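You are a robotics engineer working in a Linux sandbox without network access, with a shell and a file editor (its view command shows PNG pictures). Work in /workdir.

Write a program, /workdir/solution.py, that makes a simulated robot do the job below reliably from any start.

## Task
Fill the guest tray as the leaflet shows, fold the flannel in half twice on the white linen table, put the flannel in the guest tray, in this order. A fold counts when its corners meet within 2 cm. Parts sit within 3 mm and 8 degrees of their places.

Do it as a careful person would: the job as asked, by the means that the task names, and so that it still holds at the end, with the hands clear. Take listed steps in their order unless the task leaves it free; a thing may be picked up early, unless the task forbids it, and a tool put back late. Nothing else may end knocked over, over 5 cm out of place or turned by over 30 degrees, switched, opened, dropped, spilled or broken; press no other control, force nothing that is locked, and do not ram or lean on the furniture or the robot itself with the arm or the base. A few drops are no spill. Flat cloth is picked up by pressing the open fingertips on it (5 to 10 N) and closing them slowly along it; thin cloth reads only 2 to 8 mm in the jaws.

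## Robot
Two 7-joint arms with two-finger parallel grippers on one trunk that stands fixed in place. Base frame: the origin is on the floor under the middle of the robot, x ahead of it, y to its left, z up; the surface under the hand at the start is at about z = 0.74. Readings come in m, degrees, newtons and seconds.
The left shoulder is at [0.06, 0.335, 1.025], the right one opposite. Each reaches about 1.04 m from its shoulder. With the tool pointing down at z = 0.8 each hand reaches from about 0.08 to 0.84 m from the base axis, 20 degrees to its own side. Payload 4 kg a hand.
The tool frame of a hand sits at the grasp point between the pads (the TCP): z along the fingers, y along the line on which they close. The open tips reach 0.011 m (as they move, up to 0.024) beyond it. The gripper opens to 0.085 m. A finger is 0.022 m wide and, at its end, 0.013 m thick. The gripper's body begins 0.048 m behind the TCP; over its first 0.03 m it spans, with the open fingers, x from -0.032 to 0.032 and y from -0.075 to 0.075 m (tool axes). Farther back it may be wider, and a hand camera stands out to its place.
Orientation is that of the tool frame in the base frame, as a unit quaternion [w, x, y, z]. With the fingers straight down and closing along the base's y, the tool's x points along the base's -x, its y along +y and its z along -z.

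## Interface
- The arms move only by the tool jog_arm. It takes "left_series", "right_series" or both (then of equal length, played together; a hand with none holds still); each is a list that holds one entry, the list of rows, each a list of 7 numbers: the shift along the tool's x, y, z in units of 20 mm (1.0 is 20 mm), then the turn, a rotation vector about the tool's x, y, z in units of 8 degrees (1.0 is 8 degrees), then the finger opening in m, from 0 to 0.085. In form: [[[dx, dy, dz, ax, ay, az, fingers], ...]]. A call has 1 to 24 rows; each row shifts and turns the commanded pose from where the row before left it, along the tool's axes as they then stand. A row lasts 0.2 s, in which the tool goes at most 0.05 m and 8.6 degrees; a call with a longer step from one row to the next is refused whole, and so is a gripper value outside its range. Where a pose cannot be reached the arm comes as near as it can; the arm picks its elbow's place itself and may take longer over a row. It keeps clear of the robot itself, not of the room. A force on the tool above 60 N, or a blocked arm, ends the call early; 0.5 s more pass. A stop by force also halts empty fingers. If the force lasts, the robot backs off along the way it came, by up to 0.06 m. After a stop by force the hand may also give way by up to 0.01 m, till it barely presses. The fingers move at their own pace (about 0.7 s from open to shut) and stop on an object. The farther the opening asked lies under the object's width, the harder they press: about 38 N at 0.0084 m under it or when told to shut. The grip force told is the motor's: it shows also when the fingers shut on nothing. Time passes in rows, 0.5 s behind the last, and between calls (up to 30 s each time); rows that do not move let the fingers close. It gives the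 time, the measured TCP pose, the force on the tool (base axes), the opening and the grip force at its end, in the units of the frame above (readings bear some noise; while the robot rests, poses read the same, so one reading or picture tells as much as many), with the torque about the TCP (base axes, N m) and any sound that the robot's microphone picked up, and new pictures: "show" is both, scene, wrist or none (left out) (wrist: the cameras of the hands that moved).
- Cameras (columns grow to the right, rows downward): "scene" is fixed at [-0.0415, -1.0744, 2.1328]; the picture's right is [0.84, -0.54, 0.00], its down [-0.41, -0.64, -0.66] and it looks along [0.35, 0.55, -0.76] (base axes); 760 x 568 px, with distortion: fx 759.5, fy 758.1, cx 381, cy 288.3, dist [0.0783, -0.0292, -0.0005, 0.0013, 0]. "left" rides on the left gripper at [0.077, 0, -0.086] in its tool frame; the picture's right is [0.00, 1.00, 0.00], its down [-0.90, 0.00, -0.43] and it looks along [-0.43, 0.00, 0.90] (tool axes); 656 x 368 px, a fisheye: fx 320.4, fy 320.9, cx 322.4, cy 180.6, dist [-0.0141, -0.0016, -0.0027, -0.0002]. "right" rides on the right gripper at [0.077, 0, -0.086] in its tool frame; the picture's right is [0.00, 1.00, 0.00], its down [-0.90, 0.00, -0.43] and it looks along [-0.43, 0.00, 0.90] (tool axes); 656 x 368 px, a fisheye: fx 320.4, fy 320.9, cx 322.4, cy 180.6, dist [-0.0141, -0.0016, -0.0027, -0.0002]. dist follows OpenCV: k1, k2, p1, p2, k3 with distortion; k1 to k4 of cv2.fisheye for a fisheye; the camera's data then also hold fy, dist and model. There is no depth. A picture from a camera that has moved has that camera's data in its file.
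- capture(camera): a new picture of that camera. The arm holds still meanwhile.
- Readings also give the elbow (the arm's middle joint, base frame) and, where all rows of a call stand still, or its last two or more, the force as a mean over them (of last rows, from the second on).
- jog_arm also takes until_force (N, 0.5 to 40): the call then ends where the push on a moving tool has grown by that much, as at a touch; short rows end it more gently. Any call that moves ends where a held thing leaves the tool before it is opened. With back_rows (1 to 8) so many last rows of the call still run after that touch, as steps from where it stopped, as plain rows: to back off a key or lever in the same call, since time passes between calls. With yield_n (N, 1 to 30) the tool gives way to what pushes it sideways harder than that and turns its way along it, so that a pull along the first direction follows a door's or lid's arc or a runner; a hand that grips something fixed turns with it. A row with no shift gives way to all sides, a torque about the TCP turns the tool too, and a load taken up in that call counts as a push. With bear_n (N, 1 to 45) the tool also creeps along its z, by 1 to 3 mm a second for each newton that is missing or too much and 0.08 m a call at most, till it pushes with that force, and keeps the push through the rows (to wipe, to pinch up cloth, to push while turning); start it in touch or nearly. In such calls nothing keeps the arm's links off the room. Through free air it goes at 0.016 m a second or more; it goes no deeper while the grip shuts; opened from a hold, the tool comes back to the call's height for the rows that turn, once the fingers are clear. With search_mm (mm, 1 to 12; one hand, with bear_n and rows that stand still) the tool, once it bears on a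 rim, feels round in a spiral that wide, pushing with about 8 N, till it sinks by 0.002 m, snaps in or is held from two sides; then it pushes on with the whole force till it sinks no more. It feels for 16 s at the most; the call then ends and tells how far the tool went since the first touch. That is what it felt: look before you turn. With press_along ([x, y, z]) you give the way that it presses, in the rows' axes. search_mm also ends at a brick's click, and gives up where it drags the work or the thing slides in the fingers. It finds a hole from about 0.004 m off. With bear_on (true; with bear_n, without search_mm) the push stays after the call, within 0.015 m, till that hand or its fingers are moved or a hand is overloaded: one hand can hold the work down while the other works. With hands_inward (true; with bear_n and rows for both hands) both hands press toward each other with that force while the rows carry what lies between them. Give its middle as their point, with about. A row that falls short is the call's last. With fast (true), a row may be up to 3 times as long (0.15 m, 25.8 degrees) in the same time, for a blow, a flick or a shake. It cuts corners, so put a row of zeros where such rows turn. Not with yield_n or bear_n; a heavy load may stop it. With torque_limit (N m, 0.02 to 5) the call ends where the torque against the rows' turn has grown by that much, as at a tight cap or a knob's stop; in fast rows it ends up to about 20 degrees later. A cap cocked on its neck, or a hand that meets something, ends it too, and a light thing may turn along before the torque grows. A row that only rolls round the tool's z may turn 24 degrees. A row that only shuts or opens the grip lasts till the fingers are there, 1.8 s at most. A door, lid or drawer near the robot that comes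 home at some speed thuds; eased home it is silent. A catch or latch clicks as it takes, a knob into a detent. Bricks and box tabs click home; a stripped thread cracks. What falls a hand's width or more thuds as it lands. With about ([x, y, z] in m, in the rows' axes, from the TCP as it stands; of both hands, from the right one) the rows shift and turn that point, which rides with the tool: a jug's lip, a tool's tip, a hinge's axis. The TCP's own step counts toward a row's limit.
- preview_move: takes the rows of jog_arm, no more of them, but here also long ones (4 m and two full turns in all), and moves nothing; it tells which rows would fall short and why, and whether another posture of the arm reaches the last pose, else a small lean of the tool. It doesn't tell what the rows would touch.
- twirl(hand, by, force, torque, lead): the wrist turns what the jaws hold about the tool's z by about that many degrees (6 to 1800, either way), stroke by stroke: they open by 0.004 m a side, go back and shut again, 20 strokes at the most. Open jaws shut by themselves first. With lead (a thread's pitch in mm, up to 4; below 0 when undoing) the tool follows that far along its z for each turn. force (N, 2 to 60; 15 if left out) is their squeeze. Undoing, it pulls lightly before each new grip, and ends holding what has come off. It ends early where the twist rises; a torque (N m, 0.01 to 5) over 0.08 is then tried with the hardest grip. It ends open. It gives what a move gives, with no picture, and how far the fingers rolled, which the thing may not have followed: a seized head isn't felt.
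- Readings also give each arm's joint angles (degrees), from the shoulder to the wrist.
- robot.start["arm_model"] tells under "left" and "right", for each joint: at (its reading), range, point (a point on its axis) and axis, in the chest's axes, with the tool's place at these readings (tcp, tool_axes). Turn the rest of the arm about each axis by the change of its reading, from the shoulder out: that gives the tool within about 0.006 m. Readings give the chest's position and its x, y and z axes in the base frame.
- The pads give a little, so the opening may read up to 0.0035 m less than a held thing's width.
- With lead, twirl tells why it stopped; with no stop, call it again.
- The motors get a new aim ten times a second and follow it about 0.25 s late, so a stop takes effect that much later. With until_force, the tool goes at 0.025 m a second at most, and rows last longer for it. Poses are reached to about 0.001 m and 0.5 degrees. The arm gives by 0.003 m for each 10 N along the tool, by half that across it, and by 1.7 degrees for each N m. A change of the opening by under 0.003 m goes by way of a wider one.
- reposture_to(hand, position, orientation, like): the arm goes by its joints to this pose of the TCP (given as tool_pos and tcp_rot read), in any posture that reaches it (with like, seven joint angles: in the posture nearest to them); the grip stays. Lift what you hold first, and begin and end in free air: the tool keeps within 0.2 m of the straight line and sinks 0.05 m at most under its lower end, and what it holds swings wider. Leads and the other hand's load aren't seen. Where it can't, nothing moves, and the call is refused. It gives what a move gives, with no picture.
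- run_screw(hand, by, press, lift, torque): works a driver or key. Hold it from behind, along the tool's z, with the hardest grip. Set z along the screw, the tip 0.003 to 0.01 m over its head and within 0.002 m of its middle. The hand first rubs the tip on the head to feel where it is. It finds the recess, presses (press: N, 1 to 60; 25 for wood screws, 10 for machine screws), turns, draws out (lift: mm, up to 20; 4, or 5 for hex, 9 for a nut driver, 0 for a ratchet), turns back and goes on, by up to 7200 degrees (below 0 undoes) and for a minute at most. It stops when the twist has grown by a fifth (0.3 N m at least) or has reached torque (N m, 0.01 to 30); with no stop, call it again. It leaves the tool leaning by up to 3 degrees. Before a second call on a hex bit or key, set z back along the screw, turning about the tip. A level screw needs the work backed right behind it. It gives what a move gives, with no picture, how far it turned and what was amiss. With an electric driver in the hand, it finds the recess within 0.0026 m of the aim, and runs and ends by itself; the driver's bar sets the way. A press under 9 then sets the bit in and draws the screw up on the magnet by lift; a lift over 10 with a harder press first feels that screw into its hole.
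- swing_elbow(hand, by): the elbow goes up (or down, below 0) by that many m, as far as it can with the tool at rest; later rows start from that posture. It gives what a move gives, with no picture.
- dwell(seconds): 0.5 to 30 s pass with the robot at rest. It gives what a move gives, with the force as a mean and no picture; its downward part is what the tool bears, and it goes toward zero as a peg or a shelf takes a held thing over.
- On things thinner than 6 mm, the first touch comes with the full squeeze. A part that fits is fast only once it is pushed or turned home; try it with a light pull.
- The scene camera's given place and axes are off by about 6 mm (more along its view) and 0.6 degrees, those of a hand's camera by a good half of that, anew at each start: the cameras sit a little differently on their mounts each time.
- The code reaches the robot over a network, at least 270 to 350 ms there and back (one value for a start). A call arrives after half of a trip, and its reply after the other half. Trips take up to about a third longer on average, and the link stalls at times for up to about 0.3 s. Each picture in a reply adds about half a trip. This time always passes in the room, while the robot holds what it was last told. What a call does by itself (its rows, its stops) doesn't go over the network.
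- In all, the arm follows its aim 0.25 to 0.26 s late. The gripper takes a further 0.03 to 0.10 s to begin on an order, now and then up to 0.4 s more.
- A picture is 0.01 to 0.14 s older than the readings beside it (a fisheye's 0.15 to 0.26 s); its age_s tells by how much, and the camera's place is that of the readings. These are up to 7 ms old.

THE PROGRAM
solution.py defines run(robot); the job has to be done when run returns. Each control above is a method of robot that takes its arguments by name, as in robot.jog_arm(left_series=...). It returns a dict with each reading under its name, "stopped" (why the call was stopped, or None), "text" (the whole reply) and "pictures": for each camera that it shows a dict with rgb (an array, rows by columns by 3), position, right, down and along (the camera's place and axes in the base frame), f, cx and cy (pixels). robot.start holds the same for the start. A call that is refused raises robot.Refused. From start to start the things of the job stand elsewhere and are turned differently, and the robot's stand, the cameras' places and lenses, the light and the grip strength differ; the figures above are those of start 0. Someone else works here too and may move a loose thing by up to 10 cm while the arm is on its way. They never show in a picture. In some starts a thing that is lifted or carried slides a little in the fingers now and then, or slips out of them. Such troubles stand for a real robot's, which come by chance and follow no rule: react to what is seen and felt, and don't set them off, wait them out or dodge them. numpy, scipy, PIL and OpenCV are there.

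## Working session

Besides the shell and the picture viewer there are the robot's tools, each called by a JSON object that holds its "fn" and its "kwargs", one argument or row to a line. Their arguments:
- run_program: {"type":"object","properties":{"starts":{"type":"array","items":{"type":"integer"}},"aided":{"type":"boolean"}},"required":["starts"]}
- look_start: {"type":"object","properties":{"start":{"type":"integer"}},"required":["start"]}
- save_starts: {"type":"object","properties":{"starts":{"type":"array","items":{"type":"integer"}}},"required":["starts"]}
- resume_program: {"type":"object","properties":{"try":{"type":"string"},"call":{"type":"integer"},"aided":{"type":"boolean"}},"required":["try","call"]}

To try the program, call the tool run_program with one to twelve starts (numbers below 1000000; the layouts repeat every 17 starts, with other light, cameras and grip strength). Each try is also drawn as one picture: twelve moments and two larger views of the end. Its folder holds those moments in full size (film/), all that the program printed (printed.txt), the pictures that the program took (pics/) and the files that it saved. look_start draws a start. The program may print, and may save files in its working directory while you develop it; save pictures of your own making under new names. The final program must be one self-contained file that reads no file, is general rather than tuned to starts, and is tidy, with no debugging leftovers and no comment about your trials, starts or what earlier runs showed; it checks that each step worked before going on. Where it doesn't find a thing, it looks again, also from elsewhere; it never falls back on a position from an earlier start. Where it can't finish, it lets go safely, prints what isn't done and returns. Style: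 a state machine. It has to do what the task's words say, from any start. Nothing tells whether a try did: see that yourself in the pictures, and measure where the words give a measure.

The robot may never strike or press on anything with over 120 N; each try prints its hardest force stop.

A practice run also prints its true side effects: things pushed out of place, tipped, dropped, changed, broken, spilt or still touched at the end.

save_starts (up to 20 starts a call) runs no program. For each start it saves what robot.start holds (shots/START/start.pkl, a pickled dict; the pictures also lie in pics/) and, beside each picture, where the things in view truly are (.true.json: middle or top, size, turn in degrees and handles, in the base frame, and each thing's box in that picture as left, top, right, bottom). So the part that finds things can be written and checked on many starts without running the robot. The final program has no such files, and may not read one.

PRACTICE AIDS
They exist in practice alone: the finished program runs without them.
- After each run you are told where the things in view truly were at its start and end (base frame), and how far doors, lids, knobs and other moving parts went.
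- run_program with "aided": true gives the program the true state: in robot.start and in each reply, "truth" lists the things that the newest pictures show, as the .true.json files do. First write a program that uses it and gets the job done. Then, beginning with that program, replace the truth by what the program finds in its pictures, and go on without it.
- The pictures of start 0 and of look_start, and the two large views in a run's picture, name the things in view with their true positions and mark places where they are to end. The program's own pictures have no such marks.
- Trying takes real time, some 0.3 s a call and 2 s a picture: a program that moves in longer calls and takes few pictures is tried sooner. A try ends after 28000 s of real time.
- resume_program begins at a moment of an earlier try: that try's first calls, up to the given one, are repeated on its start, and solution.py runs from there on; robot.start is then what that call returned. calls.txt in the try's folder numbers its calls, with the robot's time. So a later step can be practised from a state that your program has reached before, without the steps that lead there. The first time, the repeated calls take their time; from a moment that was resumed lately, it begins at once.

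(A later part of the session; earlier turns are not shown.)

```bash
cd /workdir && cat dev/p1_geometry.py dev/p2_plan.py dev/p7_motion.py
```

```text
"""Fills the guest tray, folds the flannel twice and lays it into the tray.

Everything is found anew with the two hand cameras, which are first calibrated on
the tray.  Lengths are in metres and angles in degrees, in the base frame.
"""
from collections import Counter, namedtuple
from dataclasses import dataclass, field
from enum import Enum
from functools import cached_property
from itertools import permutations, product

import cv2
import numpy as np
from scipy.spatial.transform import Rotation

# ---------------------------------------------------------------------------
# Geometry
# ---------------------------------------------------------------------------

TABLE = 0.74
UP = np.array([0.0, 0.0, 1.0])
SIDE = {"left": 1, "right": -1}
OTHER = {"left": "right", "right": "left"}


def rot(axis, degrees):
    c, s = np.cos(np.radians(degrees)), np.sin(np.radians(degrees))
    i, j = {"x": (1, 2), "y": (2, 0), "z": (0, 1)}[axis]
    turn = np.eye(3)
    turn[i, i], turn[i, j], turn[j, i], turn[j, j] = c, -s, s, c
    return turn


def heading(degrees):
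    return np.array([np.cos(np.radians(degrees)), np.sin(np.radians(degrees)), 0.0])


def azimuth(vector):
    return float(np.degrees(np.arctan2(vector[1], vector[0])))


def wrap(degrees, period=360.0):
    return (degrees + period / 2) % period - period / 2


def unit(vector):
    return vector / (np.linalg.norm(vector, axis=-1, keepdims=True) + 1e-12)


def on_table(xy, height=0.0):
    return np.array([xy[0], xy[1], TABLE + height])


class Pose:
    """A rigid placement: position p and rotation matrix R."""

    def __init__(self, p=(0, 0, 0), R=np.eye(3)):
        self.p, self.R = np.array(p, float), R

    def __call__(self, points):
        return np.asarray(points) @ self.R.T + self.p

    def __mul__(self, other):
        return Pose(self(other.p), self.R @ other.R)

    def inverse(self):
        return Pose(-self.p @ self.R, self.R.T)

    def shifted(self, shift):
        return Pose(self.p + shift, self.R)

    def raised(self, height):
        return self.shifted(UP * height)

    @property
    def yaw(self):
        return azimuth(self.R[:, 0])

    @property
    def lean(self):
        return float(np.degrees(np.arccos(np.clip(self.R[2, 2], -1, 1))))

    def angle_to(self, other):
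        cosine = (np.trace(self.R.T @ other.R) - 1) / 2
        return float(np.degrees(np.arccos(np.clip(cosine, -1, 1))))


def upright(xy, yaw=0.0, height=0.0):
    return Pose(on_table(xy, height), rot("z", yaw))


def pointing(facing, tilt=0.0, roll=0.0):
    """Tool rotation: fingers down, camera side towards the azimuth `facing`.

    `tilt` swings the fingers towards the camera side, `roll` to the left of it.
    """
    return rot("z", facing) @ rot("x", roll) @ rot("y", -tilt) @ np.diag([1.0, -1.0, -1.0])


# ---------------------------------------------------------------------------
# The things of the job
# ---------------------------------------------------------------------------

# An upright prism over a rounded rectangle; `wall` makes it hollow.
Prism = namedtuple("Prism", "half_x half_y corner top wall", defaults=[0.0])
# Where the pads take a part, in its frame: the height of their lowest corner, the
# place, the azimuths the hand may face (None: any), the width held and a price.
Grip = namedtuple("Grip", "low xy facings width price")
# What shows in pictures: the outline of a solid cloud or else a closed line, and how the
# tones inside it differ from those outside (None: in any way).
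Edge = namedtuple("Edge", "points solid contrast")
BRIGHTER = np.array([1.0, 0.0, 0.0])


def cylinder(radius, top, wall=0.0):
    return Prism(radius, radius, radius, top, wall)


def loop(half_x, half_y, corner, z, spacing=0.003):
    """Evenly spaced points round a rounded rectangle at the height z."""
    turn = np.radians(np.arange(0.5, 360, 1.0))
    rays = np.c_[np.cos(turn), np.sin(turn)]
    line = np.sign(rays) * [half_x - corner, half_y - corner] + corner * rays
    line = np.vstack([line, line[:1]])
    along = np.r_[0, np.cumsum(np.linalg.norm(np.diff(line, axis=0), axis=1))]
    at = np.linspace(0, along[-1], max(16, int(along[-1] / spacing)), endpoint=False)
    return np.c_[np.interp(at, along, line[:, 0]), np.interp(at, along, line[:, 1]), np.full(len(at), z)]


def circle(radius, z):
    return loop(radius, radius, radius, z, 0.002)


def lathe(*profile):
    return np.vstack([circle(radius, z) for radius, z in profile])


def round_rim(outer, inner, z, contrast):
    return [Edge(circle(outer, z), False, contrast), Edge(circle(inner, z), False, -contrast)]


@dataclass
class Part:
    name: str
    seat: tuple               # (u, v, z) of its foot in the tray's frame
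    depth: float              # how far its foot sinks under the mouth of its seat
    bodies: list              # convex point clouds that make it up, from the bottom up
    prisms: list              # what the hand has to keep clear of
    grips: list
    colour: str = ""          # empty for white parts, which show by their rims
    edges: list = None
    oblong: bool = False
    drop: float = 0.0         # it is let go this far over its seat
    pose: Pose = field(default=None, repr=False)

    def __post_init__(self):
        self.edges = self.edges or [Edge(cloud, True, None) for cloud in self.bodies]

    @property
    def height(self):
        return max(prism.top for prism in self.prisms)


def bottle(colour):
    return Part(f"{colour} bottle", (*RINGS[colour], TRAY_FLOOR), 0.012,
                [lathe((0.013, 0.0), (0.014, 0.002), (0.014, 0.059), (0.0125, 0.064), (0.009, 0.067)),
                 lathe((0.0095, 0.067), (0.0095, 0.079))],
                [cylinder(0.014, 0.065), cylinder(0.0095, 0.08)],
                [Grip(0.030, (0, 0), None, 0.028, 0.0), Grip(0.039, (0, 0), None, 0.028, 0.3)], colour)


def leaflet_steps():
    """The parts in the order of the leaflet's steps; within a step the order is free."""
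    jar = Part("jar", (0.1324, -0.0607, TRAY_FLOOR), 0.012,
               [lathe((0.023, 0.0), (0.024, 0.002), (0.024, 0.0455))], [cylinder(0.024, 0.046)],
               [Grip(0.017, (0, 0), None, 0.048, 0.0), Grip(0.026, (0, 0), None, 0.048, 0.3)],
               edges=round_rim(0.024, 0.0208, 0.0455, BRIGHTER))
    lid = Part("lid", (0.1324, -0.0607, 0.044), 0.008,
               [lathe((0.02, 0.0), (0.025, 0.007), (0.025, 0.014)), lathe((0.0085, 0.015), (0.0085, 0.029))],
               [cylinder(0.025, 0.015), cylinder(0.0085, 0.03)], [Grip(0.017, (0, 0), None, 0.017, 0.0)], "brown")
    tumbler = Part("tumbler", (0.0479, -0.0524, TRAY_FLOOR), 0.012,
                   [lathe((0.0255, 0.0), (0.0265, 0.002), (0.0283, 0.084))], [cylinder(0.0285, 0.085)],
                   [Grip(0.045, (0, 0), None, 0.056, 0.0), Grip(0.06, (0, 0), None, 0.056, 0.3)], "teal")
    dish = Part("dish", (0.048, 0.0404, TRAY_FLOOR), 0.012,
                [np.vstack([loop(0.043, 0.028, 0.009, z) for z in (0.002, 0.025)])],
                [Prism(0.043, 0.028, 0.009, 0.026, 0.004), Prism(0.043, 0.028, 0.009, 0.014)],
                [Grip(0.0145, (x, 0), (0, 180), 0.056, abs(x) * 30) for x in (0, -0.014, 0.014, -0.024, 0.024)]
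                + [Grip(0.0165, (x, y), (0, 180), 0.004, 0.8 + abs(x) * 30)
                   for x in (0, -0.015, 0.015) for y in (-0.026, 0.026)]
                + [Grip(0.0165, (x, 0), (90, -90), 0.004, 1.2) for x in (-0.041, 0.041)],
                edges=[Edge(loop(0.043, 0.028, 0.009, 0.025), False, BRIGHTER),
                       Edge(loop(0.039, 0.024, 0.005, 0.025), False, -BRIGHTER)], oblong=True)
    soap = Part("soap", (0.048, 0.0404, 0.02), 0.012,
                [np.vstack([loop(0.028 - inset, 0.018 - inset, 0.007 - inset, z) for inset, z in
                            ((0.0045, 0.0), (0.0015, 0.002), (0, 0.006), (0, 0.016), (0.0015, 0.02), (0.0045, 0.022))])],
                [Prism(0.028, 0.018, 0.007, 0.022)],
                [Grip(0.009, (x, 0), (0, 180), 0.036, abs(x) * 40) for x in (0, -0.012, 0.012)]
                + [Grip(0.009, (0, 0), (90, -90), 0.056, 0.2)], "pink", oblong=True, drop=0.0045)
    return [[bottle(colour) for colour in RINGS], [jar], [lid], [tumbler], [dish], [soap]]


# The tray's frame: u runs from the flannel's compartment to the pockets, v to the left.
TRAY_HALF = np.array([0.18, 0.1])
TRAY_FLOOR = 0.006
COMPARTMENT = np.array([-0.081, 0.0, TRAY_FLOOR])
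RINGS = {"orange": (0.1502, 0.0706), "green": (0.1501, 0.002), "blue": (0.1079, 0.0362)}
TRAY_BODY = np.vstack([loop(*TRAY_HALF, 0.006, z) for z in (0.002, 0.0267)])
TRAY_EDGES = ([Edge(TRAY_BODY, True, np.array([-0.3, 1.0, 2.0]))]
              + [edge._replace(points=edge.points + [*RINGS[colour], 0])
                 for colour, contrast in (("green", (0, -3.0, 0)), ("blue", (0, -1.0, -1.5)))
                 for edge in round_rim(0.0195, 0.0161, 0.0186, np.array(contrast))])
TRAY_PRISMS = [((0, 0, 0), Prism(0.18, 0.1, 0.006, 0.028, 0.006)),
               ((0, 0, 0), Prism(0.18, 0.1, 0.006, TRAY_FLOOR)),
               ((0.093, 0, 0), Prism(0.081, 0.094, 0.0, 0.018))]
LEAFLET_FOOT = 0.46           # the leaflet stands at least this far behind the table's edge
LEAFLET_SLOPE = 0.55          # and leans back by this much for each metre of height


# ---------------------------------------------------------------------------
# The arms and the hands
# ---------------------------------------------------------------------------

UPPER_ARM, FOREARM, WRIST_TO_TCP = 0.421, 0.314, 0.3095
CAMERA = np.array([0.077, 0.0, -0.086])
CAMERA_AXIS = unit(np.array([-0.43, 0.0, 0.903]))
WIDE = 0.085
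PAD_HALF = 0.011


def shoulder(hand):
    return np.array([0.06, 0.335 * SIDE[hand], 1.025])


def posture(hand, tool):
    """The joint angles with the elbow up, and the wrist's distance from the shoulder."""
    mirror = np.diag([1.0, -SIDE[hand], 1.0])
    wrist = mirror @ (tool.p - WRIST_TO_TCP * tool.R[:, 2] - shoulder(hand))
    span = np.linalg.norm(wrist)
    bend = np.arccos(np.clip((span ** 2 - UPPER_ARM ** 2 - FOREARM ** 2) / (2 * UPPER_ARM * FOREARM), -1, 1))
    lift = np.arccos(wrist[2] / span) - np.arctan2(FOREARM * np.sin(bend), UPPER_ARM + FOREARM * np.cos(bend))
    q1, q2, q4 = azimuth(wrist), np.degrees(lift), np.degrees(bend)
    rest = (rot("z", q1) @ rot("y", q2 + q4)).T @ mirror @ tool.R @ mirror @ rot("z", 180)
    q5 = wrap(-azimuth(rest[:, 2]), 180)
    rest = rot("z", q5) @ rest
    q6 = np.degrees(np.arctan2(rest[0, 2], rest[2, 2]))
    q7 = -azimuth((rot("y", -q6) @ rest)[:, 0])
    return np.array([q1, q2, 0.0, q4, q5, q6, q7]), span


def strain(hand, tool):
    """How awkward a tool pose is for the arm: near 0 when easy, infinite when out of reach."""
    q, span = posture(hand, tool)
    roll = abs(q[6]) if abs(q[5]) > 30 else abs(wrap(q[4] + q[6]))
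    if not 0.28 < span < 0.725 or abs(q[5]) > 110 or roll > 150 or abs(q[0]) > 85:
        return np.inf
    excess = np.array([(span - 0.70) / 0.02, (0.34 - span) / 0.06, (abs(q[5]) - 95) / 15,
                       (15 - abs(q[5])) / 25, (roll - 100) / 40, (abs(q[4]) - 50) / 50])
    return float(np.sum(np.maximum(excess, 0) ** 2) + 0.1 * (roll / 100) ** 2)


def tip_reach(opening):
    """How far the fingertips reach beyond the TCP."""
    return np.sqrt(0.0575 ** 2 - (opening / 2 - 0.0055) ** 2) - 0.033


def hand_boxes(opening):
    """The hand as boxes (x, y and z ranges) in the tool's frame."""
    y, tip = opening / 2, tip_reach(opening)
    finger = [((-PAD_HALF, PAD_HALF), (y, y + 0.013), (tip - 0.04, tip)),
              ((-0.016, 0.016), (y, y + 0.029), (tip - 0.057, tip - 0.04)),
              ((-0.014, 0.014), (0.055, 0.073), (-0.09, -0.032))]
    mirrored = [(xs, (-ys[1], -ys[0]), zs) for xs, ys, zs in finger]
    return finger + mirrored + [((-0.02, 0.02), (-0.05, 0.05), (-0.068, -0.046)),
                                ((-0.032, 0.032), (-0.04, 0.04), (-0.095, -0.068)),
                                ((-0.053, -0.028), (-0.018, 0.018), (-0.112, -0.075)),
                                ((0.058, 0.094), (-0.016, 0.016), (-0.11, -0.076)),
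                                ((0.03, 0.079), (-0.048, 0.048), (-0.153, -0.133)),
                                ((-0.038, 0.038), (-0.038, 0.038), (-0.2, -0.095))]


def hand_points(opening):
    """Points all over the hand's surface."""
    points = []
    for box in hand_boxes(opening):
        spacing = 0.012 if box[2][1] > -0.06 else 0.024
        ticks = [np.linspace(low, high, int(np.ceil((high - low) / spacing - 0.1)) + 1) for low, high in box]
        points += [point for point in product(*ticks) if any(c in ends for c, ends in zip(point, box))]
    return np.array(points)


def facing_of(tool):
    """The azimuth of the hand's camera side, whatever the tilt."""
    return azimuth(tool.R[:, 1]) + 90


def sweep(hand, start, goal, wrist_roll=None):
    """Poses from start to goal that turn the way round which the last joint allows."""
    def bearing(tool):
        return azimuth(tool.p - WRIST_TO_TCP * tool.R[:, 2] - shoulder(hand))

    first, last = (wrap(facing_of(tool) - bearing(tool)) for tool in (start, goal))
    if wrist_roll is not None and abs(first) > 110 and first * wrist_roll * SIDE[hand] > 0:
        first -= 360 * np.sign(first)
    turn = last - first + wrap(bearing(goal) - bearing(start))
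    rest = Rotation.from_matrix((rot("z", turn) @ start.R).T @ goal.R).as_rotvec()
    count = int(max(abs(turn) / 30, np.linalg.norm(goal.p - start.p) / 0.12, np.linalg.norm(rest) / 0.5)) + 1
    return [Pose(start.p + s * (goal.p - start.p),
                 rot("z", s * turn) @ start.R @ Rotation.from_rotvec(s * rest).as_matrix())
            for s in np.arange(1, count + 1) / count]


# ---------------------------------------------------------------------------
# Planning a carry
# ---------------------------------------------------------------------------

TILTS = (0, 15, 25, 35, 45, 55)
CRUISE = TABLE + 0.115        # the hand and its load pass over everything at this height
PICK_PLAY, PLACE_PLAY = 0.018, 0.007   # how much wider than the part the fingers open

Carry = namedtuple("Carry", "price hand grip pick place seat")


def distance_to(prism, points):
    """The distance of points, given in the prism's frame, from it (below 0 inside)."""
    over = np.abs(points[..., :2]) - [prism.half_x - prism.corner, prism.half_y - prism.corner]
    side = np.linalg.norm(np.maximum(over, 0), axis=-1) + np.minimum(over.max(-1), 0) - prism.corner
    if prism.wall:
        side = np.abs(side + prism.wall / 2) - prism.wall / 2
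    above = points[..., 2] - prism.top
    return np.hypot(np.maximum(side, 0), np.maximum(above, 0)) + np.minimum(np.maximum(side, above), 0)


class Clutter:
    """What stands on the table, as the hand has to see it."""

    def __init__(self, table_edge):
        self.table_edge = table_edge
        self.items = []

    def add(self, pose, prisms, slack=0.0):
        """`slack` tells how much nearer than usual the hand may come."""
        self.items += [(pose, prism, slack) for prism in prisms]

    def clearance(self, points, target):
        """The least distance from each set of points (..., n, 3) to anything."""
        height = points[..., 2] - TABLE
        foot = max(self.table_edge + LEAFLET_FOOT, target[0] + 0.045)
        least = np.minimum(height + 0.008, 0.87 * (foot + LEAFLET_SLOPE * height - points[..., 0]))
        for pose, prism, slack in self.items:
            if np.linalg.norm((pose.p - target)[:2]) < 0.25 + max(prism[:2]):
                least = np.minimum(least, distance_to(prism, pose.inverse()(points)) + slack)
        return least.min(-1)


def grasp(grip, facing, tilt):
    """The tool's pose in the part's frame."""
    R = pointing(facing, tilt)
    bite = 0.011 if grip.low > 0.02 else 0.006
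    height = grip.low + bite * np.cos(np.radians(tilt)) + PAD_HALF * np.sin(np.radians(tilt))
    return Pose(np.array([*grip.xy, height]) - (tip_reach(grip.width) - bite) * R[:, 2], R)


def aloft(tool, part_pose):
    """The tool lifted till the part in it is at cruising height."""
    return tool.raised(CRUISE - part_pose.p[2])


def grasp_prices(hand, part, pose, tools, opening, clutter):
    """The price of each tool pose for taking the part at `pose`, or leaving it there."""
    prices = np.array([max(strain(hand, tool), strain(hand, aloft(tool, pose))) for tool in tools])
    usable = np.flatnonzero(np.isfinite(prices))
    if len(usable):
        shape = hand_points(opening)
        points = np.array([tools[i](shape) for i in usable])
        room = clutter.clearance(points, pose.p)
        inside = np.min([distance_to(prism, pose.inverse()(points)).min(-1) for prism in part.prisms], axis=0)
        prices[usable] += np.where((room < 0.003) | (inside < 0.001), np.inf,
                                   (np.maximum(0.013 - room, 0) / 0.006) ** 2)
    return prices


def plan_carry(hand, part, source, seats, clutter):
    """The cheapest way for a hand to bring the part from `source` to one of the poses `seats`."""
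    options = []
    for grip, tilt in product(part.grips, TILTS):
        facings = grip.facings or np.arange(0, 360, 10)
        holds = [grasp(grip, facing, tilt) for facing in facings]
        picks = [source * hold for hold in holds]
        pick_prices = grasp_prices(hand, part, source, picks, min(WIDE, grip.width + PICK_PLAY), clutter)
        if not np.isfinite(pick_prices).any():
            continue
        for seat in seats:
            places = [seat.raised(part.drop) * hold for hold in holds]
            place_prices = grasp_prices(hand, part, seat, places, grip.width + PLACE_PLAY, clutter)
            pairs = ([(i, i) for i in range(len(holds))] if grip.facings else
                     product(np.argsort(pick_prices)[:4], np.argsort(place_prices)[:4]))
            for i, j in pairs:
                turn = abs(wrap(facing_of(picks[i]) - facing_of(places[j])))
                price = grip.price + tilt / 50 + turn / 400 + pick_prices[i] + place_prices[j]
                if np.isfinite(price):
                    goal = Pose(seat.p, places[j].R @ holds[i].R.T)
                    options.append(Carry(price, hand, grip, picks[i], places[j], goal))
    for option in sorted(options, key=lambda option: option.price):
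        way = sweep(hand, aloft(option.pick, source), aloft(option.place, option.seat))
        if all(np.isfinite(strain(hand, tool)) for tool in way):
            return option
    return None


# ---------------------------------------------------------------------------
# Planning the hands' poses at the flannel
# ---------------------------------------------------------------------------

def tips_at(xy, height, R):
    """The tool pose with the shut fingertips at a place over the table."""
    return Pose(on_table(xy, height) - tip_reach(0.0) * R[:, 2], R)


def cheapest(hand, options, clutter, opening):
    """The best of some (tool pose, price) options once strain and nearness to things are added, with its price."""
    tools, prices = zip(*options)
    shape = hand_points(opening)
    points = np.array([tool(shape) for tool in tools])
    points[..., 2] = np.maximum(points[..., 2], TABLE + 0.015)
    room = clutter.clearance(points, tools[0].p)
    prices = prices + (np.maximum(0.02 - room, 0) / 0.01) ** 2 + [strain(hand, tool) for tool in tools]
    return tools[np.argmin(prices)], prices.min()


def hem_tool(hand, xy, height, inward, clutter, pitches=range(0, 35, 5)):
    """The easiest pose for a hand that holds a corner of a hem, and its price.

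    The fingers close along the azimuth `inward`, and the camera faces the other hand.
    """
    return cheapest(hand, [(tips_at(xy, height, rot("z", inward) @ rot("y", -pitch) @ pointing(-90 * SIDE[hand], tilt)),
                            abs(tilt - 20) / 20 + pitch / 20) for tilt, pitch in product(range(0, 45, 5), pitches)],
                    clutter, 0.04)


def trailing_tool(hand, xy, height, towards, facing, clutter):
    """The easiest pose for a hand that draws something towards an azimuth, the fingers trailing, and its price."""
    return cheapest(hand, [(tips_at(xy, height, rot("z", towards) @ rot("y", lean) @ pointing(facing)), (30 - lean) / 30)
                           for lean in range(0, 35, 5)], clutter, 0.02)


# ---------------------------------------------------------------------------
# Moving
# ---------------------------------------------------------------------------

PARK = {hand: Pose((0.42, 0.5 * side, 1.02), pointing(0)) for hand, side in SIDE.items()}


class Arms:
    """The robot's controls, in terms of poses."""

    def __init__(self, robot):
        self.robot, self.reply = robot, robot.start
        self.cameras = {hand: Camera() for hand in SIDE}
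        self.opening = {hand: min(WIDE, self.gap(hand)) for hand in SIDE}

    def tool(self, hand):
        w, x, y, z = self.reply[f"{hand}_tcp_rot"]
        return Pose(self.reply[f"{hand}_tool_pos"], Rotation.from_quat([x, y, z, w]).as_matrix())

    def gap(self, hand):
        return self.reply[f"{hand}_finger_gap"]

    def joints(self, hand):
        return self.reply[f"{hand}_joint angles"]

    def view(self, hand):
        return View(self.reply["pictures"][hand], self.cameras[hand], self.tool(hand), self.gap(hand))

    def wrench(self, hand):
        return np.array([self.reply[f"{hand}_contact_force"], self.reply[f"{hand}_wrist_torque"]])

    def call(self, control, **arguments):
        self.reply = getattr(self.robot, control)(**arguments)

    def follow(self, ways, step=0.04, still=0, look=False, **options):
        """Moves the hands together through their waypoints and tells whether they got to the end.

        A waypoint is a pose, or a pose and the opening to have on the way to it.
        """
        poses = {hand: self.tool(hand) for hand in ways}
        rows = {hand: [] for hand in ways}
        for points in zip(*ways.values()):
            legs = {}
            for hand, point in zip(ways, points):
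                goal, opening = point if isinstance(point, tuple) else (point, self.opening[hand])
                legs[hand] = (goal.p - poses[hand].p, Rotation.from_matrix(poses[hand].R.T @ goal.R).as_rotvec())
                self.opening[hand] = opening
            count = max(1, *(int(np.ceil(max(np.linalg.norm(shift) / step, np.linalg.norm(turn) / np.radians(8))))
                             for shift, turn in legs.values()))
            for (hand, (shift, turn)), _ in product(legs.items(), range(count)):
                local = np.r_[poses[hand].R.T @ shift, turn] / count
                poses[hand] = poses[hand] * nudge(local)
                rows[hand].append(([*(local[:3] / 0.02), *(np.degrees(local[3:]) / 8), self.opening[hand]], poses[hand]))
        for hand in ways:
            rows[hand] += [([0] * 6 + [self.opening[hand]], poses[hand])] * max(still, 3 * look)
        total = len(rows[hand])
        calls = np.array_split(np.arange(total), -(-total // 24))
        for call in calls:
            series = {f"{hand}_series": [[[float(v) for v in rows[hand][i][0]] for i in call]] for hand in ways}
            if look and call is calls[-1]:
                series["show"] = "wrist"
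            aims = {hand: rows[hand][call[-1]][1] for hand in ways}
            self.call("jog_arm", **series, **options)
            astray = any(np.linalg.norm(self.tool(hand).p - aim.p) > 0.012 or self.tool(hand).angle_to(aim) > 4
                         for hand, aim in aims.items())
            if self.reply["stopped"] or (astray and "bear_n" not in options):
                return False
        return True

    def move(self, ways, **options):
        if not self.follow(ways, **options):
            raise Setback(self.reply["stopped"] or "an arm fell short")

    def touch(self, hand, goal, force=3.0, step=0.01):
        """Moves slowly towards `goal` and tells whether something was met on the way."""
        return not self.follow({hand: [goal]}, step=step, until_force=force)

    def grip(self, hand, opening, still=2, look=False):
        self.follow({hand: [(self.tool(hand), opening)]}, still=still, look=look)

    def bear(self, hand, force, way):
        """Lowers the hand, by `way` or so, till it bears down with `force`."""
        tool = self.tool(hand)
        self.move({hand: [tool]}, still=3 + int(way / 0.003), bear_n=force, press_along=(-tool.R[2]).tolist())

    def way_to(self, hand, goal, floor=0.0):
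        """Waypoints to `goal` that keep the TCP at the height `floor` or above on the way."""
        start = self.tool(hand)
        high = [pose.raised(max(0.0, floor - pose.p[2])) for pose in (start, goal)]
        q = self.joints(hand)
        way = sweep(hand, *high, wrist_roll=q[6] + q[4] * np.cos(np.radians(q[5])))
        return high[:1] * bool(floor > start.p[2]) + way + [goal] * bool(floor > goal.p[2])

    def travel(self, goals, floor=CRUISE + 0.035, opening=None, look=False):
        """Takes the hands to their goals through free air, mending an arm's posture if need be."""
        ways = {hand: self.way_to(hand, goal, floor) for hand, goal in goals.items()}
        length = max(map(len, ways.values()))
        ways = {hand: [(pose, self.opening[hand] if opening is None else opening)
                       for pose in way + way[-1:] * (length - len(way))] for hand, way in ways.items()}
        arrived = self.follow(ways, look=look)
        if self.reply["stopped"]:
            raise Setback(self.reply["stopped"])
        if any([self.mend_posture(hand, goal, floor, arrived) for hand, goal in goals.items()]) or not arrived:
            self.move({hand: [goal] for hand, goal in goals.items()}, look=look)

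    def mend_posture(self, hand, goal, floor, arrived):
        """Raises a drooping elbow and unwinds a twisted wrist; tells whether the arm was moved."""
        q = self.joints(hand)
        if arrived and abs(q[2]) < 65 and abs(q[4]) < 125 and abs(q[6]) < 165:
            return False
        self.call("swing_elbow", hand=hand, by=0.4)
        q = self.joints(hand)
        high = goal.raised(max(0.0, floor + 0.05 - goal.p[2]))
        if abs(q[4]) < 125 and abs(q[6]) < 165 and (arrived or self.follow({hand: self.way_to(hand, goal, floor)})):
            return True
        self.follow({hand: [self.tool(hand).raised(max(0.0, floor + 0.05 - self.tool(hand).p[2]))]})
        x, y, z, w = Rotation.from_matrix(high.R).as_quat()
        try:
            self.call("reposture_to", hand=hand, position=high.p.tolist(), orientation=[w, x, y, z],
                      like=posture(hand, high)[0].tolist())
        except self.robot.Refused as refusal:
            raise Setback(f"the {hand} arm cannot get there ({refusal})")
        return True
```

```bash
cd /workdir && cat dev/p5_cloth.py dev/p6_scene.py dev/x_try.py
```

```text
# ---------------------------------------------------------------------------
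# Seeing the flannel
# ---------------------------------------------------------------------------

FLANNEL, LAYER = 0.267, 0.0033
HEM_INSET, BITE = 0.018, 0.02     # the fingers take a hem this far from its corners, and this much of it


def flannel_outline(views, region, others, height):
    """The flannel's outline on the plane at `height`, anticlockwise; None if it isn't seen.

    `others` are clouds that are not part of it and may hide it.
    """
    sheet = Sheet(*region, 0.0015)
    least, hits = np.full(sheet.xy.shape[:2], np.inf), False
    for view in views:
        pixels = view.project(sheet.points(height))
        seen = view.sees(pixels, view.clear & ~view.silhouette(others, 2))
        tones = view.sample(view.tones, pixels)
        least = np.where(seen, np.minimum(least, tones[..., 2] / (tones[..., 0] + 0.1)), least)
        hits = hits | seen & view.sees(pixels, view.coloured("yellow"))
    least[np.isinf(least)] = 0
    if np.sum(hits) * sheet.cell ** 2 < 0.004:
        return None
    mask = (least > 0.55 * np.median(least[hits])).astype(np.uint8)
    _, labels = cv2.connectedComponents(cv2.morphologyEx(mask, cv2.MORPH_OPEN, np.ones((3, 3), np.uint8)))
    patch = labels == np.argmax(np.bincount(labels[hits], labels[hits] > 0))
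    cells = max(cv2.findContours(patch.astype(np.uint8), cv2.RETR_EXTERNAL, cv2.CHAIN_APPROX_NONE)[0], key=len)[:, 0]
    line = sheet.xy[cells[:, 1], cells[:, 0]]
    return line if cv2.contourArea(line.astype(np.float32), oriented=True) > 0 else line[::-1]


def leftward(vector):
    """The unit vector a quarter turn to the left of a vector in the plane."""
    return unit(vector[..., ::-1] * [-1, 1])


def nearest_hem(outline):
    """The corners (right and left) at the ends of the stretch that looks most like a hem facing the robot."""
    back, ahead = (unit(np.roll(outline, shift, axis=0) - outline) for shift in (18, -18))
    angles = np.degrees(np.arccos(np.sum(back * ahead, axis=1)))
    hull = cv2.convexHull(outline.astype(np.float32), returnPoints=False)[:, 0]
    corners = [i for i in hull if angles[i] <= min(angles[j] for j in hull
                                                   if np.linalg.norm(outline[i] - outline[j]) < 0.03)]

    def price(right, left):
        chord = outline[right] - outline[left]
        stretch = np.roll(outline, -left, axis=0)[:(right - left) % len(outline) + 1]
        bulge = np.abs((stretch - outline[left]) @ leftward(chord)).max()
        return ((max(angles[right], 90) + max(angles[left], 90)) / 40 + bulge / 0.02
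                + abs(np.linalg.norm(chord) - FLANNEL) / 0.04 + (azimuth(leftward(chord)) / 50) ** 2)

    right, left = min(permutations(corners, 2), key=lambda pair: price(*pair))
    return {"right": outline[right], "left": outline[left]}


def hem_spot(outline, corner, along, inward):
    """The point of a hem next to its corner at which a fingertip just inside of it is well on the flannel."""
    local = (outline - corner) @ np.array([along, inward]).T
    for inset in np.arange(HEM_INSET, 0.05, 0.002):
        offsets = local[np.abs(local[:, 0] - inset) < 0.004, 1]
        spot = corner + inset * along + np.median(offsets[offsets < offsets.min() + 0.008]) * inward
        pad = spot - PAD_HALF * along + (BITE + 0.006) * inward
        if cv2.pointPolygonTest(outline.astype(np.float32), tuple(pad), True) > 0.004:
            break
    return spot


class Quad:
    """The four straight sides that fit an outline: near, right, far and left, as the robot sees them."""

    def __init__(self, outline):
        corners = cv2.boxPoints(cv2.minAreaRect(outline.astype(np.float32))).astype(float)
        corners = corners[np.argsort([azimuth(corner - corners.mean(0)) for corner in corners])]
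        corners = np.roll(corners, -np.argmin((corners + np.roll(corners, -1, axis=0))[:, 0]), axis=0)
        for _ in range(3):
            normals = leftward(np.roll(corners, -1, axis=0) - corners)
            side_of = np.argmin(np.abs(np.einsum("nsk,sk->ns", outline[:, None] - corners, normals)), axis=1)
            lines = [cv2.fitLine(np.vstack([outline[side_of == s], corners[s], corners[(s + 1) % 4]]).astype(np.float32)
                                 * 1000, cv2.DIST_HUBER, 0, 0.01, 0.01)[:, 0] for s in range(4)]
            lines = [np.cross([x / 1000, y / 1000, 1], [dx, dy, 0]) for dx, dy, x, y in lines]
            meetings = np.cross(np.roll(lines, 1, axis=0), lines)
            corners = meetings[:, :2] / meetings[:, 2:]
        self.corners = corners          # near left, near right, far right, far left
        self.centre = corners.mean(0)
        self.sides = np.linalg.norm(np.roll(corners, -1, axis=0) - corners, axis=1)
        self.yaw = azimuth(corners[2] + corners[3] - corners[0] - corners[1])
        self.tips = outline[np.argmax(outline @ unit(corners - self.centre).T, axis=0)]
        self.bluntness = np.linalg.norm(self.tips - corners, axis=1).max()
        self.raggedness = max(abs(cv2.pointPolygonTest(corners.astype(np.float32), tuple(point), True))
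                              for point in outline)


# ---------------------------------------------------------------------------
# What is known of the table
# ---------------------------------------------------------------------------

class Setback(Exception):
    """A step did not turn out as it should."""


class Scene:
    """The places of the table's edge, the tray, the parts and the flannel, kept up to date from views."""

    def __init__(self):
        self.edge = None
        self.tray = None
        self.flannel = None
        self.steps = leaflet_steps()
        self.parts = {part.name: part for step in self.steps for part in step}
        self.seated = set()

    def seats(self, part):
        """The poses in which a part is in its place; the lid and the soap go by what holds them."""
        seat = self.tray * Pose(part.seat, rot("z", 90))
        holder = self.holder(part)
        if holder:
            seat = seat.shifted((holder.pose.p - self.tray(holder.seat)) * [1, 1, 0] * (0.5 if part.drop else 1))
        return [seat, seat * Pose(R=rot("z", 180))] if part.oblong else [seat]

    def holder(self, part):
        return next((other for other in self.parts.values() if other.name in self.seated
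                     and other.seat[:2] == part.seat[:2] and other.seat[2] < part.seat[2]), None)

    def over_tray(self, point):
        return bool(np.all(np.abs(self.tray.inverse()(point)[:2]) < TRAY_HALF))

    def clouds(self, views=None, behind=None):
        """The parts' bodies; with `behind`, only those that may hide that part in the views."""
        def in_front(part):
            middle, other = (p.pose((0, 0, p.height / 2)) for p in (part, behind))
            return any(np.linalg.norm(middle - view.pose.p) < np.linalg.norm(other - view.pose.p) for view in views)

        return [part.pose(cloud) for part in self.parts.values() if part.pose and part is not behind
                and (behind is None or in_front(part)) for cloud in part.bodies]

    def clutter(self, moving=None):
        clutter = Clutter(self.edge)
        for offset, prism in TRAY_PRISMS:
            clutter.add(self.tray * Pose(offset), [prism], 0.002 if prism.wall else 0.008)
        for part in self.parts.values():
            if part.pose and part is not moving:
                clutter.add(part.pose, part.prisms, 0.008 if moving and part is self.holder(moving) else 0.0)
        return clutter

    def move_tray(self, pose):
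        """Notes a new pose of the tray; what is in it has gone along."""
        for part in self.parts.values():
            if self.tray and part.pose and self.over_tray(part.pose.p):
                part.pose = pose * self.tray.inverse() * part.pose
        self.tray = pose

    def find_tray(self, views):
        guesses = spot_tray(views)
        if self.seated and guesses:
            guesses = [min(guesses, key=self.tray.angle_to)]
        matches = [fit(views, TRAY_EDGES, guess, TURNING, (14, 8, 4)) for guess in guesses]
        if not matches:
            raise Setback("the tray is not in sight")
        self.move_tray(max(matches, key=lambda match: match.share).pose)

    def check_tray(self, views, others=()):
        """Fits the tray anew; the others are what may hide it besides the parts."""
        match = fit(views, TRAY_EDGES, self.tray, TURNING, (8, 4, 2.5, 2), self.clouds() + list(others))
        if match.share < 0.55 and match.count > 30:
            raise Setback("the tray is not where it was")
        if match.count > 120:
            self.move_tray(match.pose)

    def check_part(self, views, part):
        """Fits a part anew near its known place and tells whether it is there."""
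        match = confirm(views, part, part.pose, self.clouds(views, part))
        part.pose = match.pose if match else part.pose
        return match is not None

    def find_part(self, views, part):
        """Looks for a part all over the table; its pose is None if it isn't seen."""
        part.pose = None
        region = ((self.edge, WORKSPACE[0][1]), (self.edge + 0.66, self.tray.p[1] + 0.1))
        others = self.clouds() + [self.tray(TRAY_BODY)]
        matches = [confirm(views, part, pose) for pose in spot_part(views, part, region, others)]
        best = max(filter(None, matches), key=lambda match: match.share, default=None)
        part.pose = best and best.pose

    def find_flannel(self, views, height=LAYER):
        """Notes the flannel's outline on the table and tells whether it is seen."""
        region = ((self.edge + 0.01, WORKSPACE[0][1]), (self.edge + 0.5, WORKSPACE[1][1]))
        outline = flannel_outline(views, region, self.clouds() + [self.tray(TRAY_BODY)], height)
        self.flannel = self.flannel if outline is None else outline
        return outline is not None
def grab(job, corners, sign, lean, bite, op, force, inset=.018):
    arms = job.arms
    across = unit(corners["left"] - corners["right"]); inward = -leftward(across)
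    tools = {h: tips_at(c - SIDE[h] * inset * across + sign * (bite - op / 2) * inward, 0, rot('z', azimuth(inward)) @ rot('y', -lean) @ pointing(-90 * SIDE[h], 15)) for h, c in corners.items()}
    arms.travel({hand: tool.raised(0.06) for hand, tool in tools.items()}, opening=op)
    arms.move({hand: [tool.raised(0.025)] for hand, tool in tools.items()})
    for h, t in tools.items(): job.pinch(h, t, op, force, sign * op / 2 * np.r_[inward, 0])
def let(job, end, h, width, inward, sign, kind):
    ahead = heading(inward)[:2] * sign
    job.carry_hem([(end, h, width, .016)], inward, still=1)
    way = {0: ((0.012, 0, 0.04), (0.022, 0, 0.06), (0.03, 0.01, 0.06), (0.03, 0.05, 0.06)), 1: ((0.007, 0, 0.03), (0.045, 0.006, 0.03), (0.045, 0.05, 0.03))}[kind]
    job.carry_hem([(end + on * ahead, h + up, width, o) for on, up, o in way], inward, step=.01)
def dev_run(job):
    restore(job, '027_start8', 40); arms = job.arms
    for k, (lean, bite, op, kind) in enumerate([(7, .02, .04, 0), (7, .02, .04, 1), (0, .04, .034, 1), (7, .016, .04, 0), (7, .025, .04, 1), (7, .02, .04, 0)]):
        job.folds = 0; CUR['state'] = 'assess'; job.assess(); nl, nr, fr, fl = job.quad.corners; CUR['state'] = 'x'
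        grab(job, {"left": nl, "right": nr}, 1, lean, bite, op, 7); g = [arms.gap(h) for h in SIDE]
        near, far = (nl + nr) / 2, (fl + fr) / 2
        width, inward = job.held_hem()[1], azimuth(leftward(fr - fl)); ahead = heading(inward)[:2]
        job.carry_hem([(near + share * (far - near), height, width) for share, height in ((0.094 + bite, 0.034), (0.26, 0.074), (0.49, 0.089), (0.72, 0.074), (0.84, 0.039))], inward, step=0.02)
        end = far - (bite - .006) * ahead
        job.carry_hem([(end, 0.016, width)], inward, step=0.01, look=True); CUR['state'] = 'exp'; [arms.view(h) for h in SIDE]
        print((lean, bite, op, kind), g, [arms.gap(h) for h in SIDE])
        let(job, end, .016, width, inward, 1, kind)
        job.scene.flannel = np.array([near + .75 * (far - near)]); job.folds = 1; CUR['state'] = 'assess'; job.assess(); CUR['state'] = 'x'
        nl, nr, fr, fl = job.quad.corners
        grab(job, {"left": fl, "right": fr}, -1, 0, .046, .03, 7, .022); print('   unfold', [arms.gap(h) for h in SIDE])
        width = job.held_hem()[1]
        job.carry_hem([(far + share * (near - far), height, width) for share, height in ((0.2, 0.04), (0.35, 0.07), (0.5, 0.08), (0.7, 0.06), (0.8, 0.035), (.84, .014))], inward, step=0.02)
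        let(job, far + .84 * (near - far), .014, width, inward, -1, 1)
        job.scene.flannel = np.array([(near + far) / 2])
```

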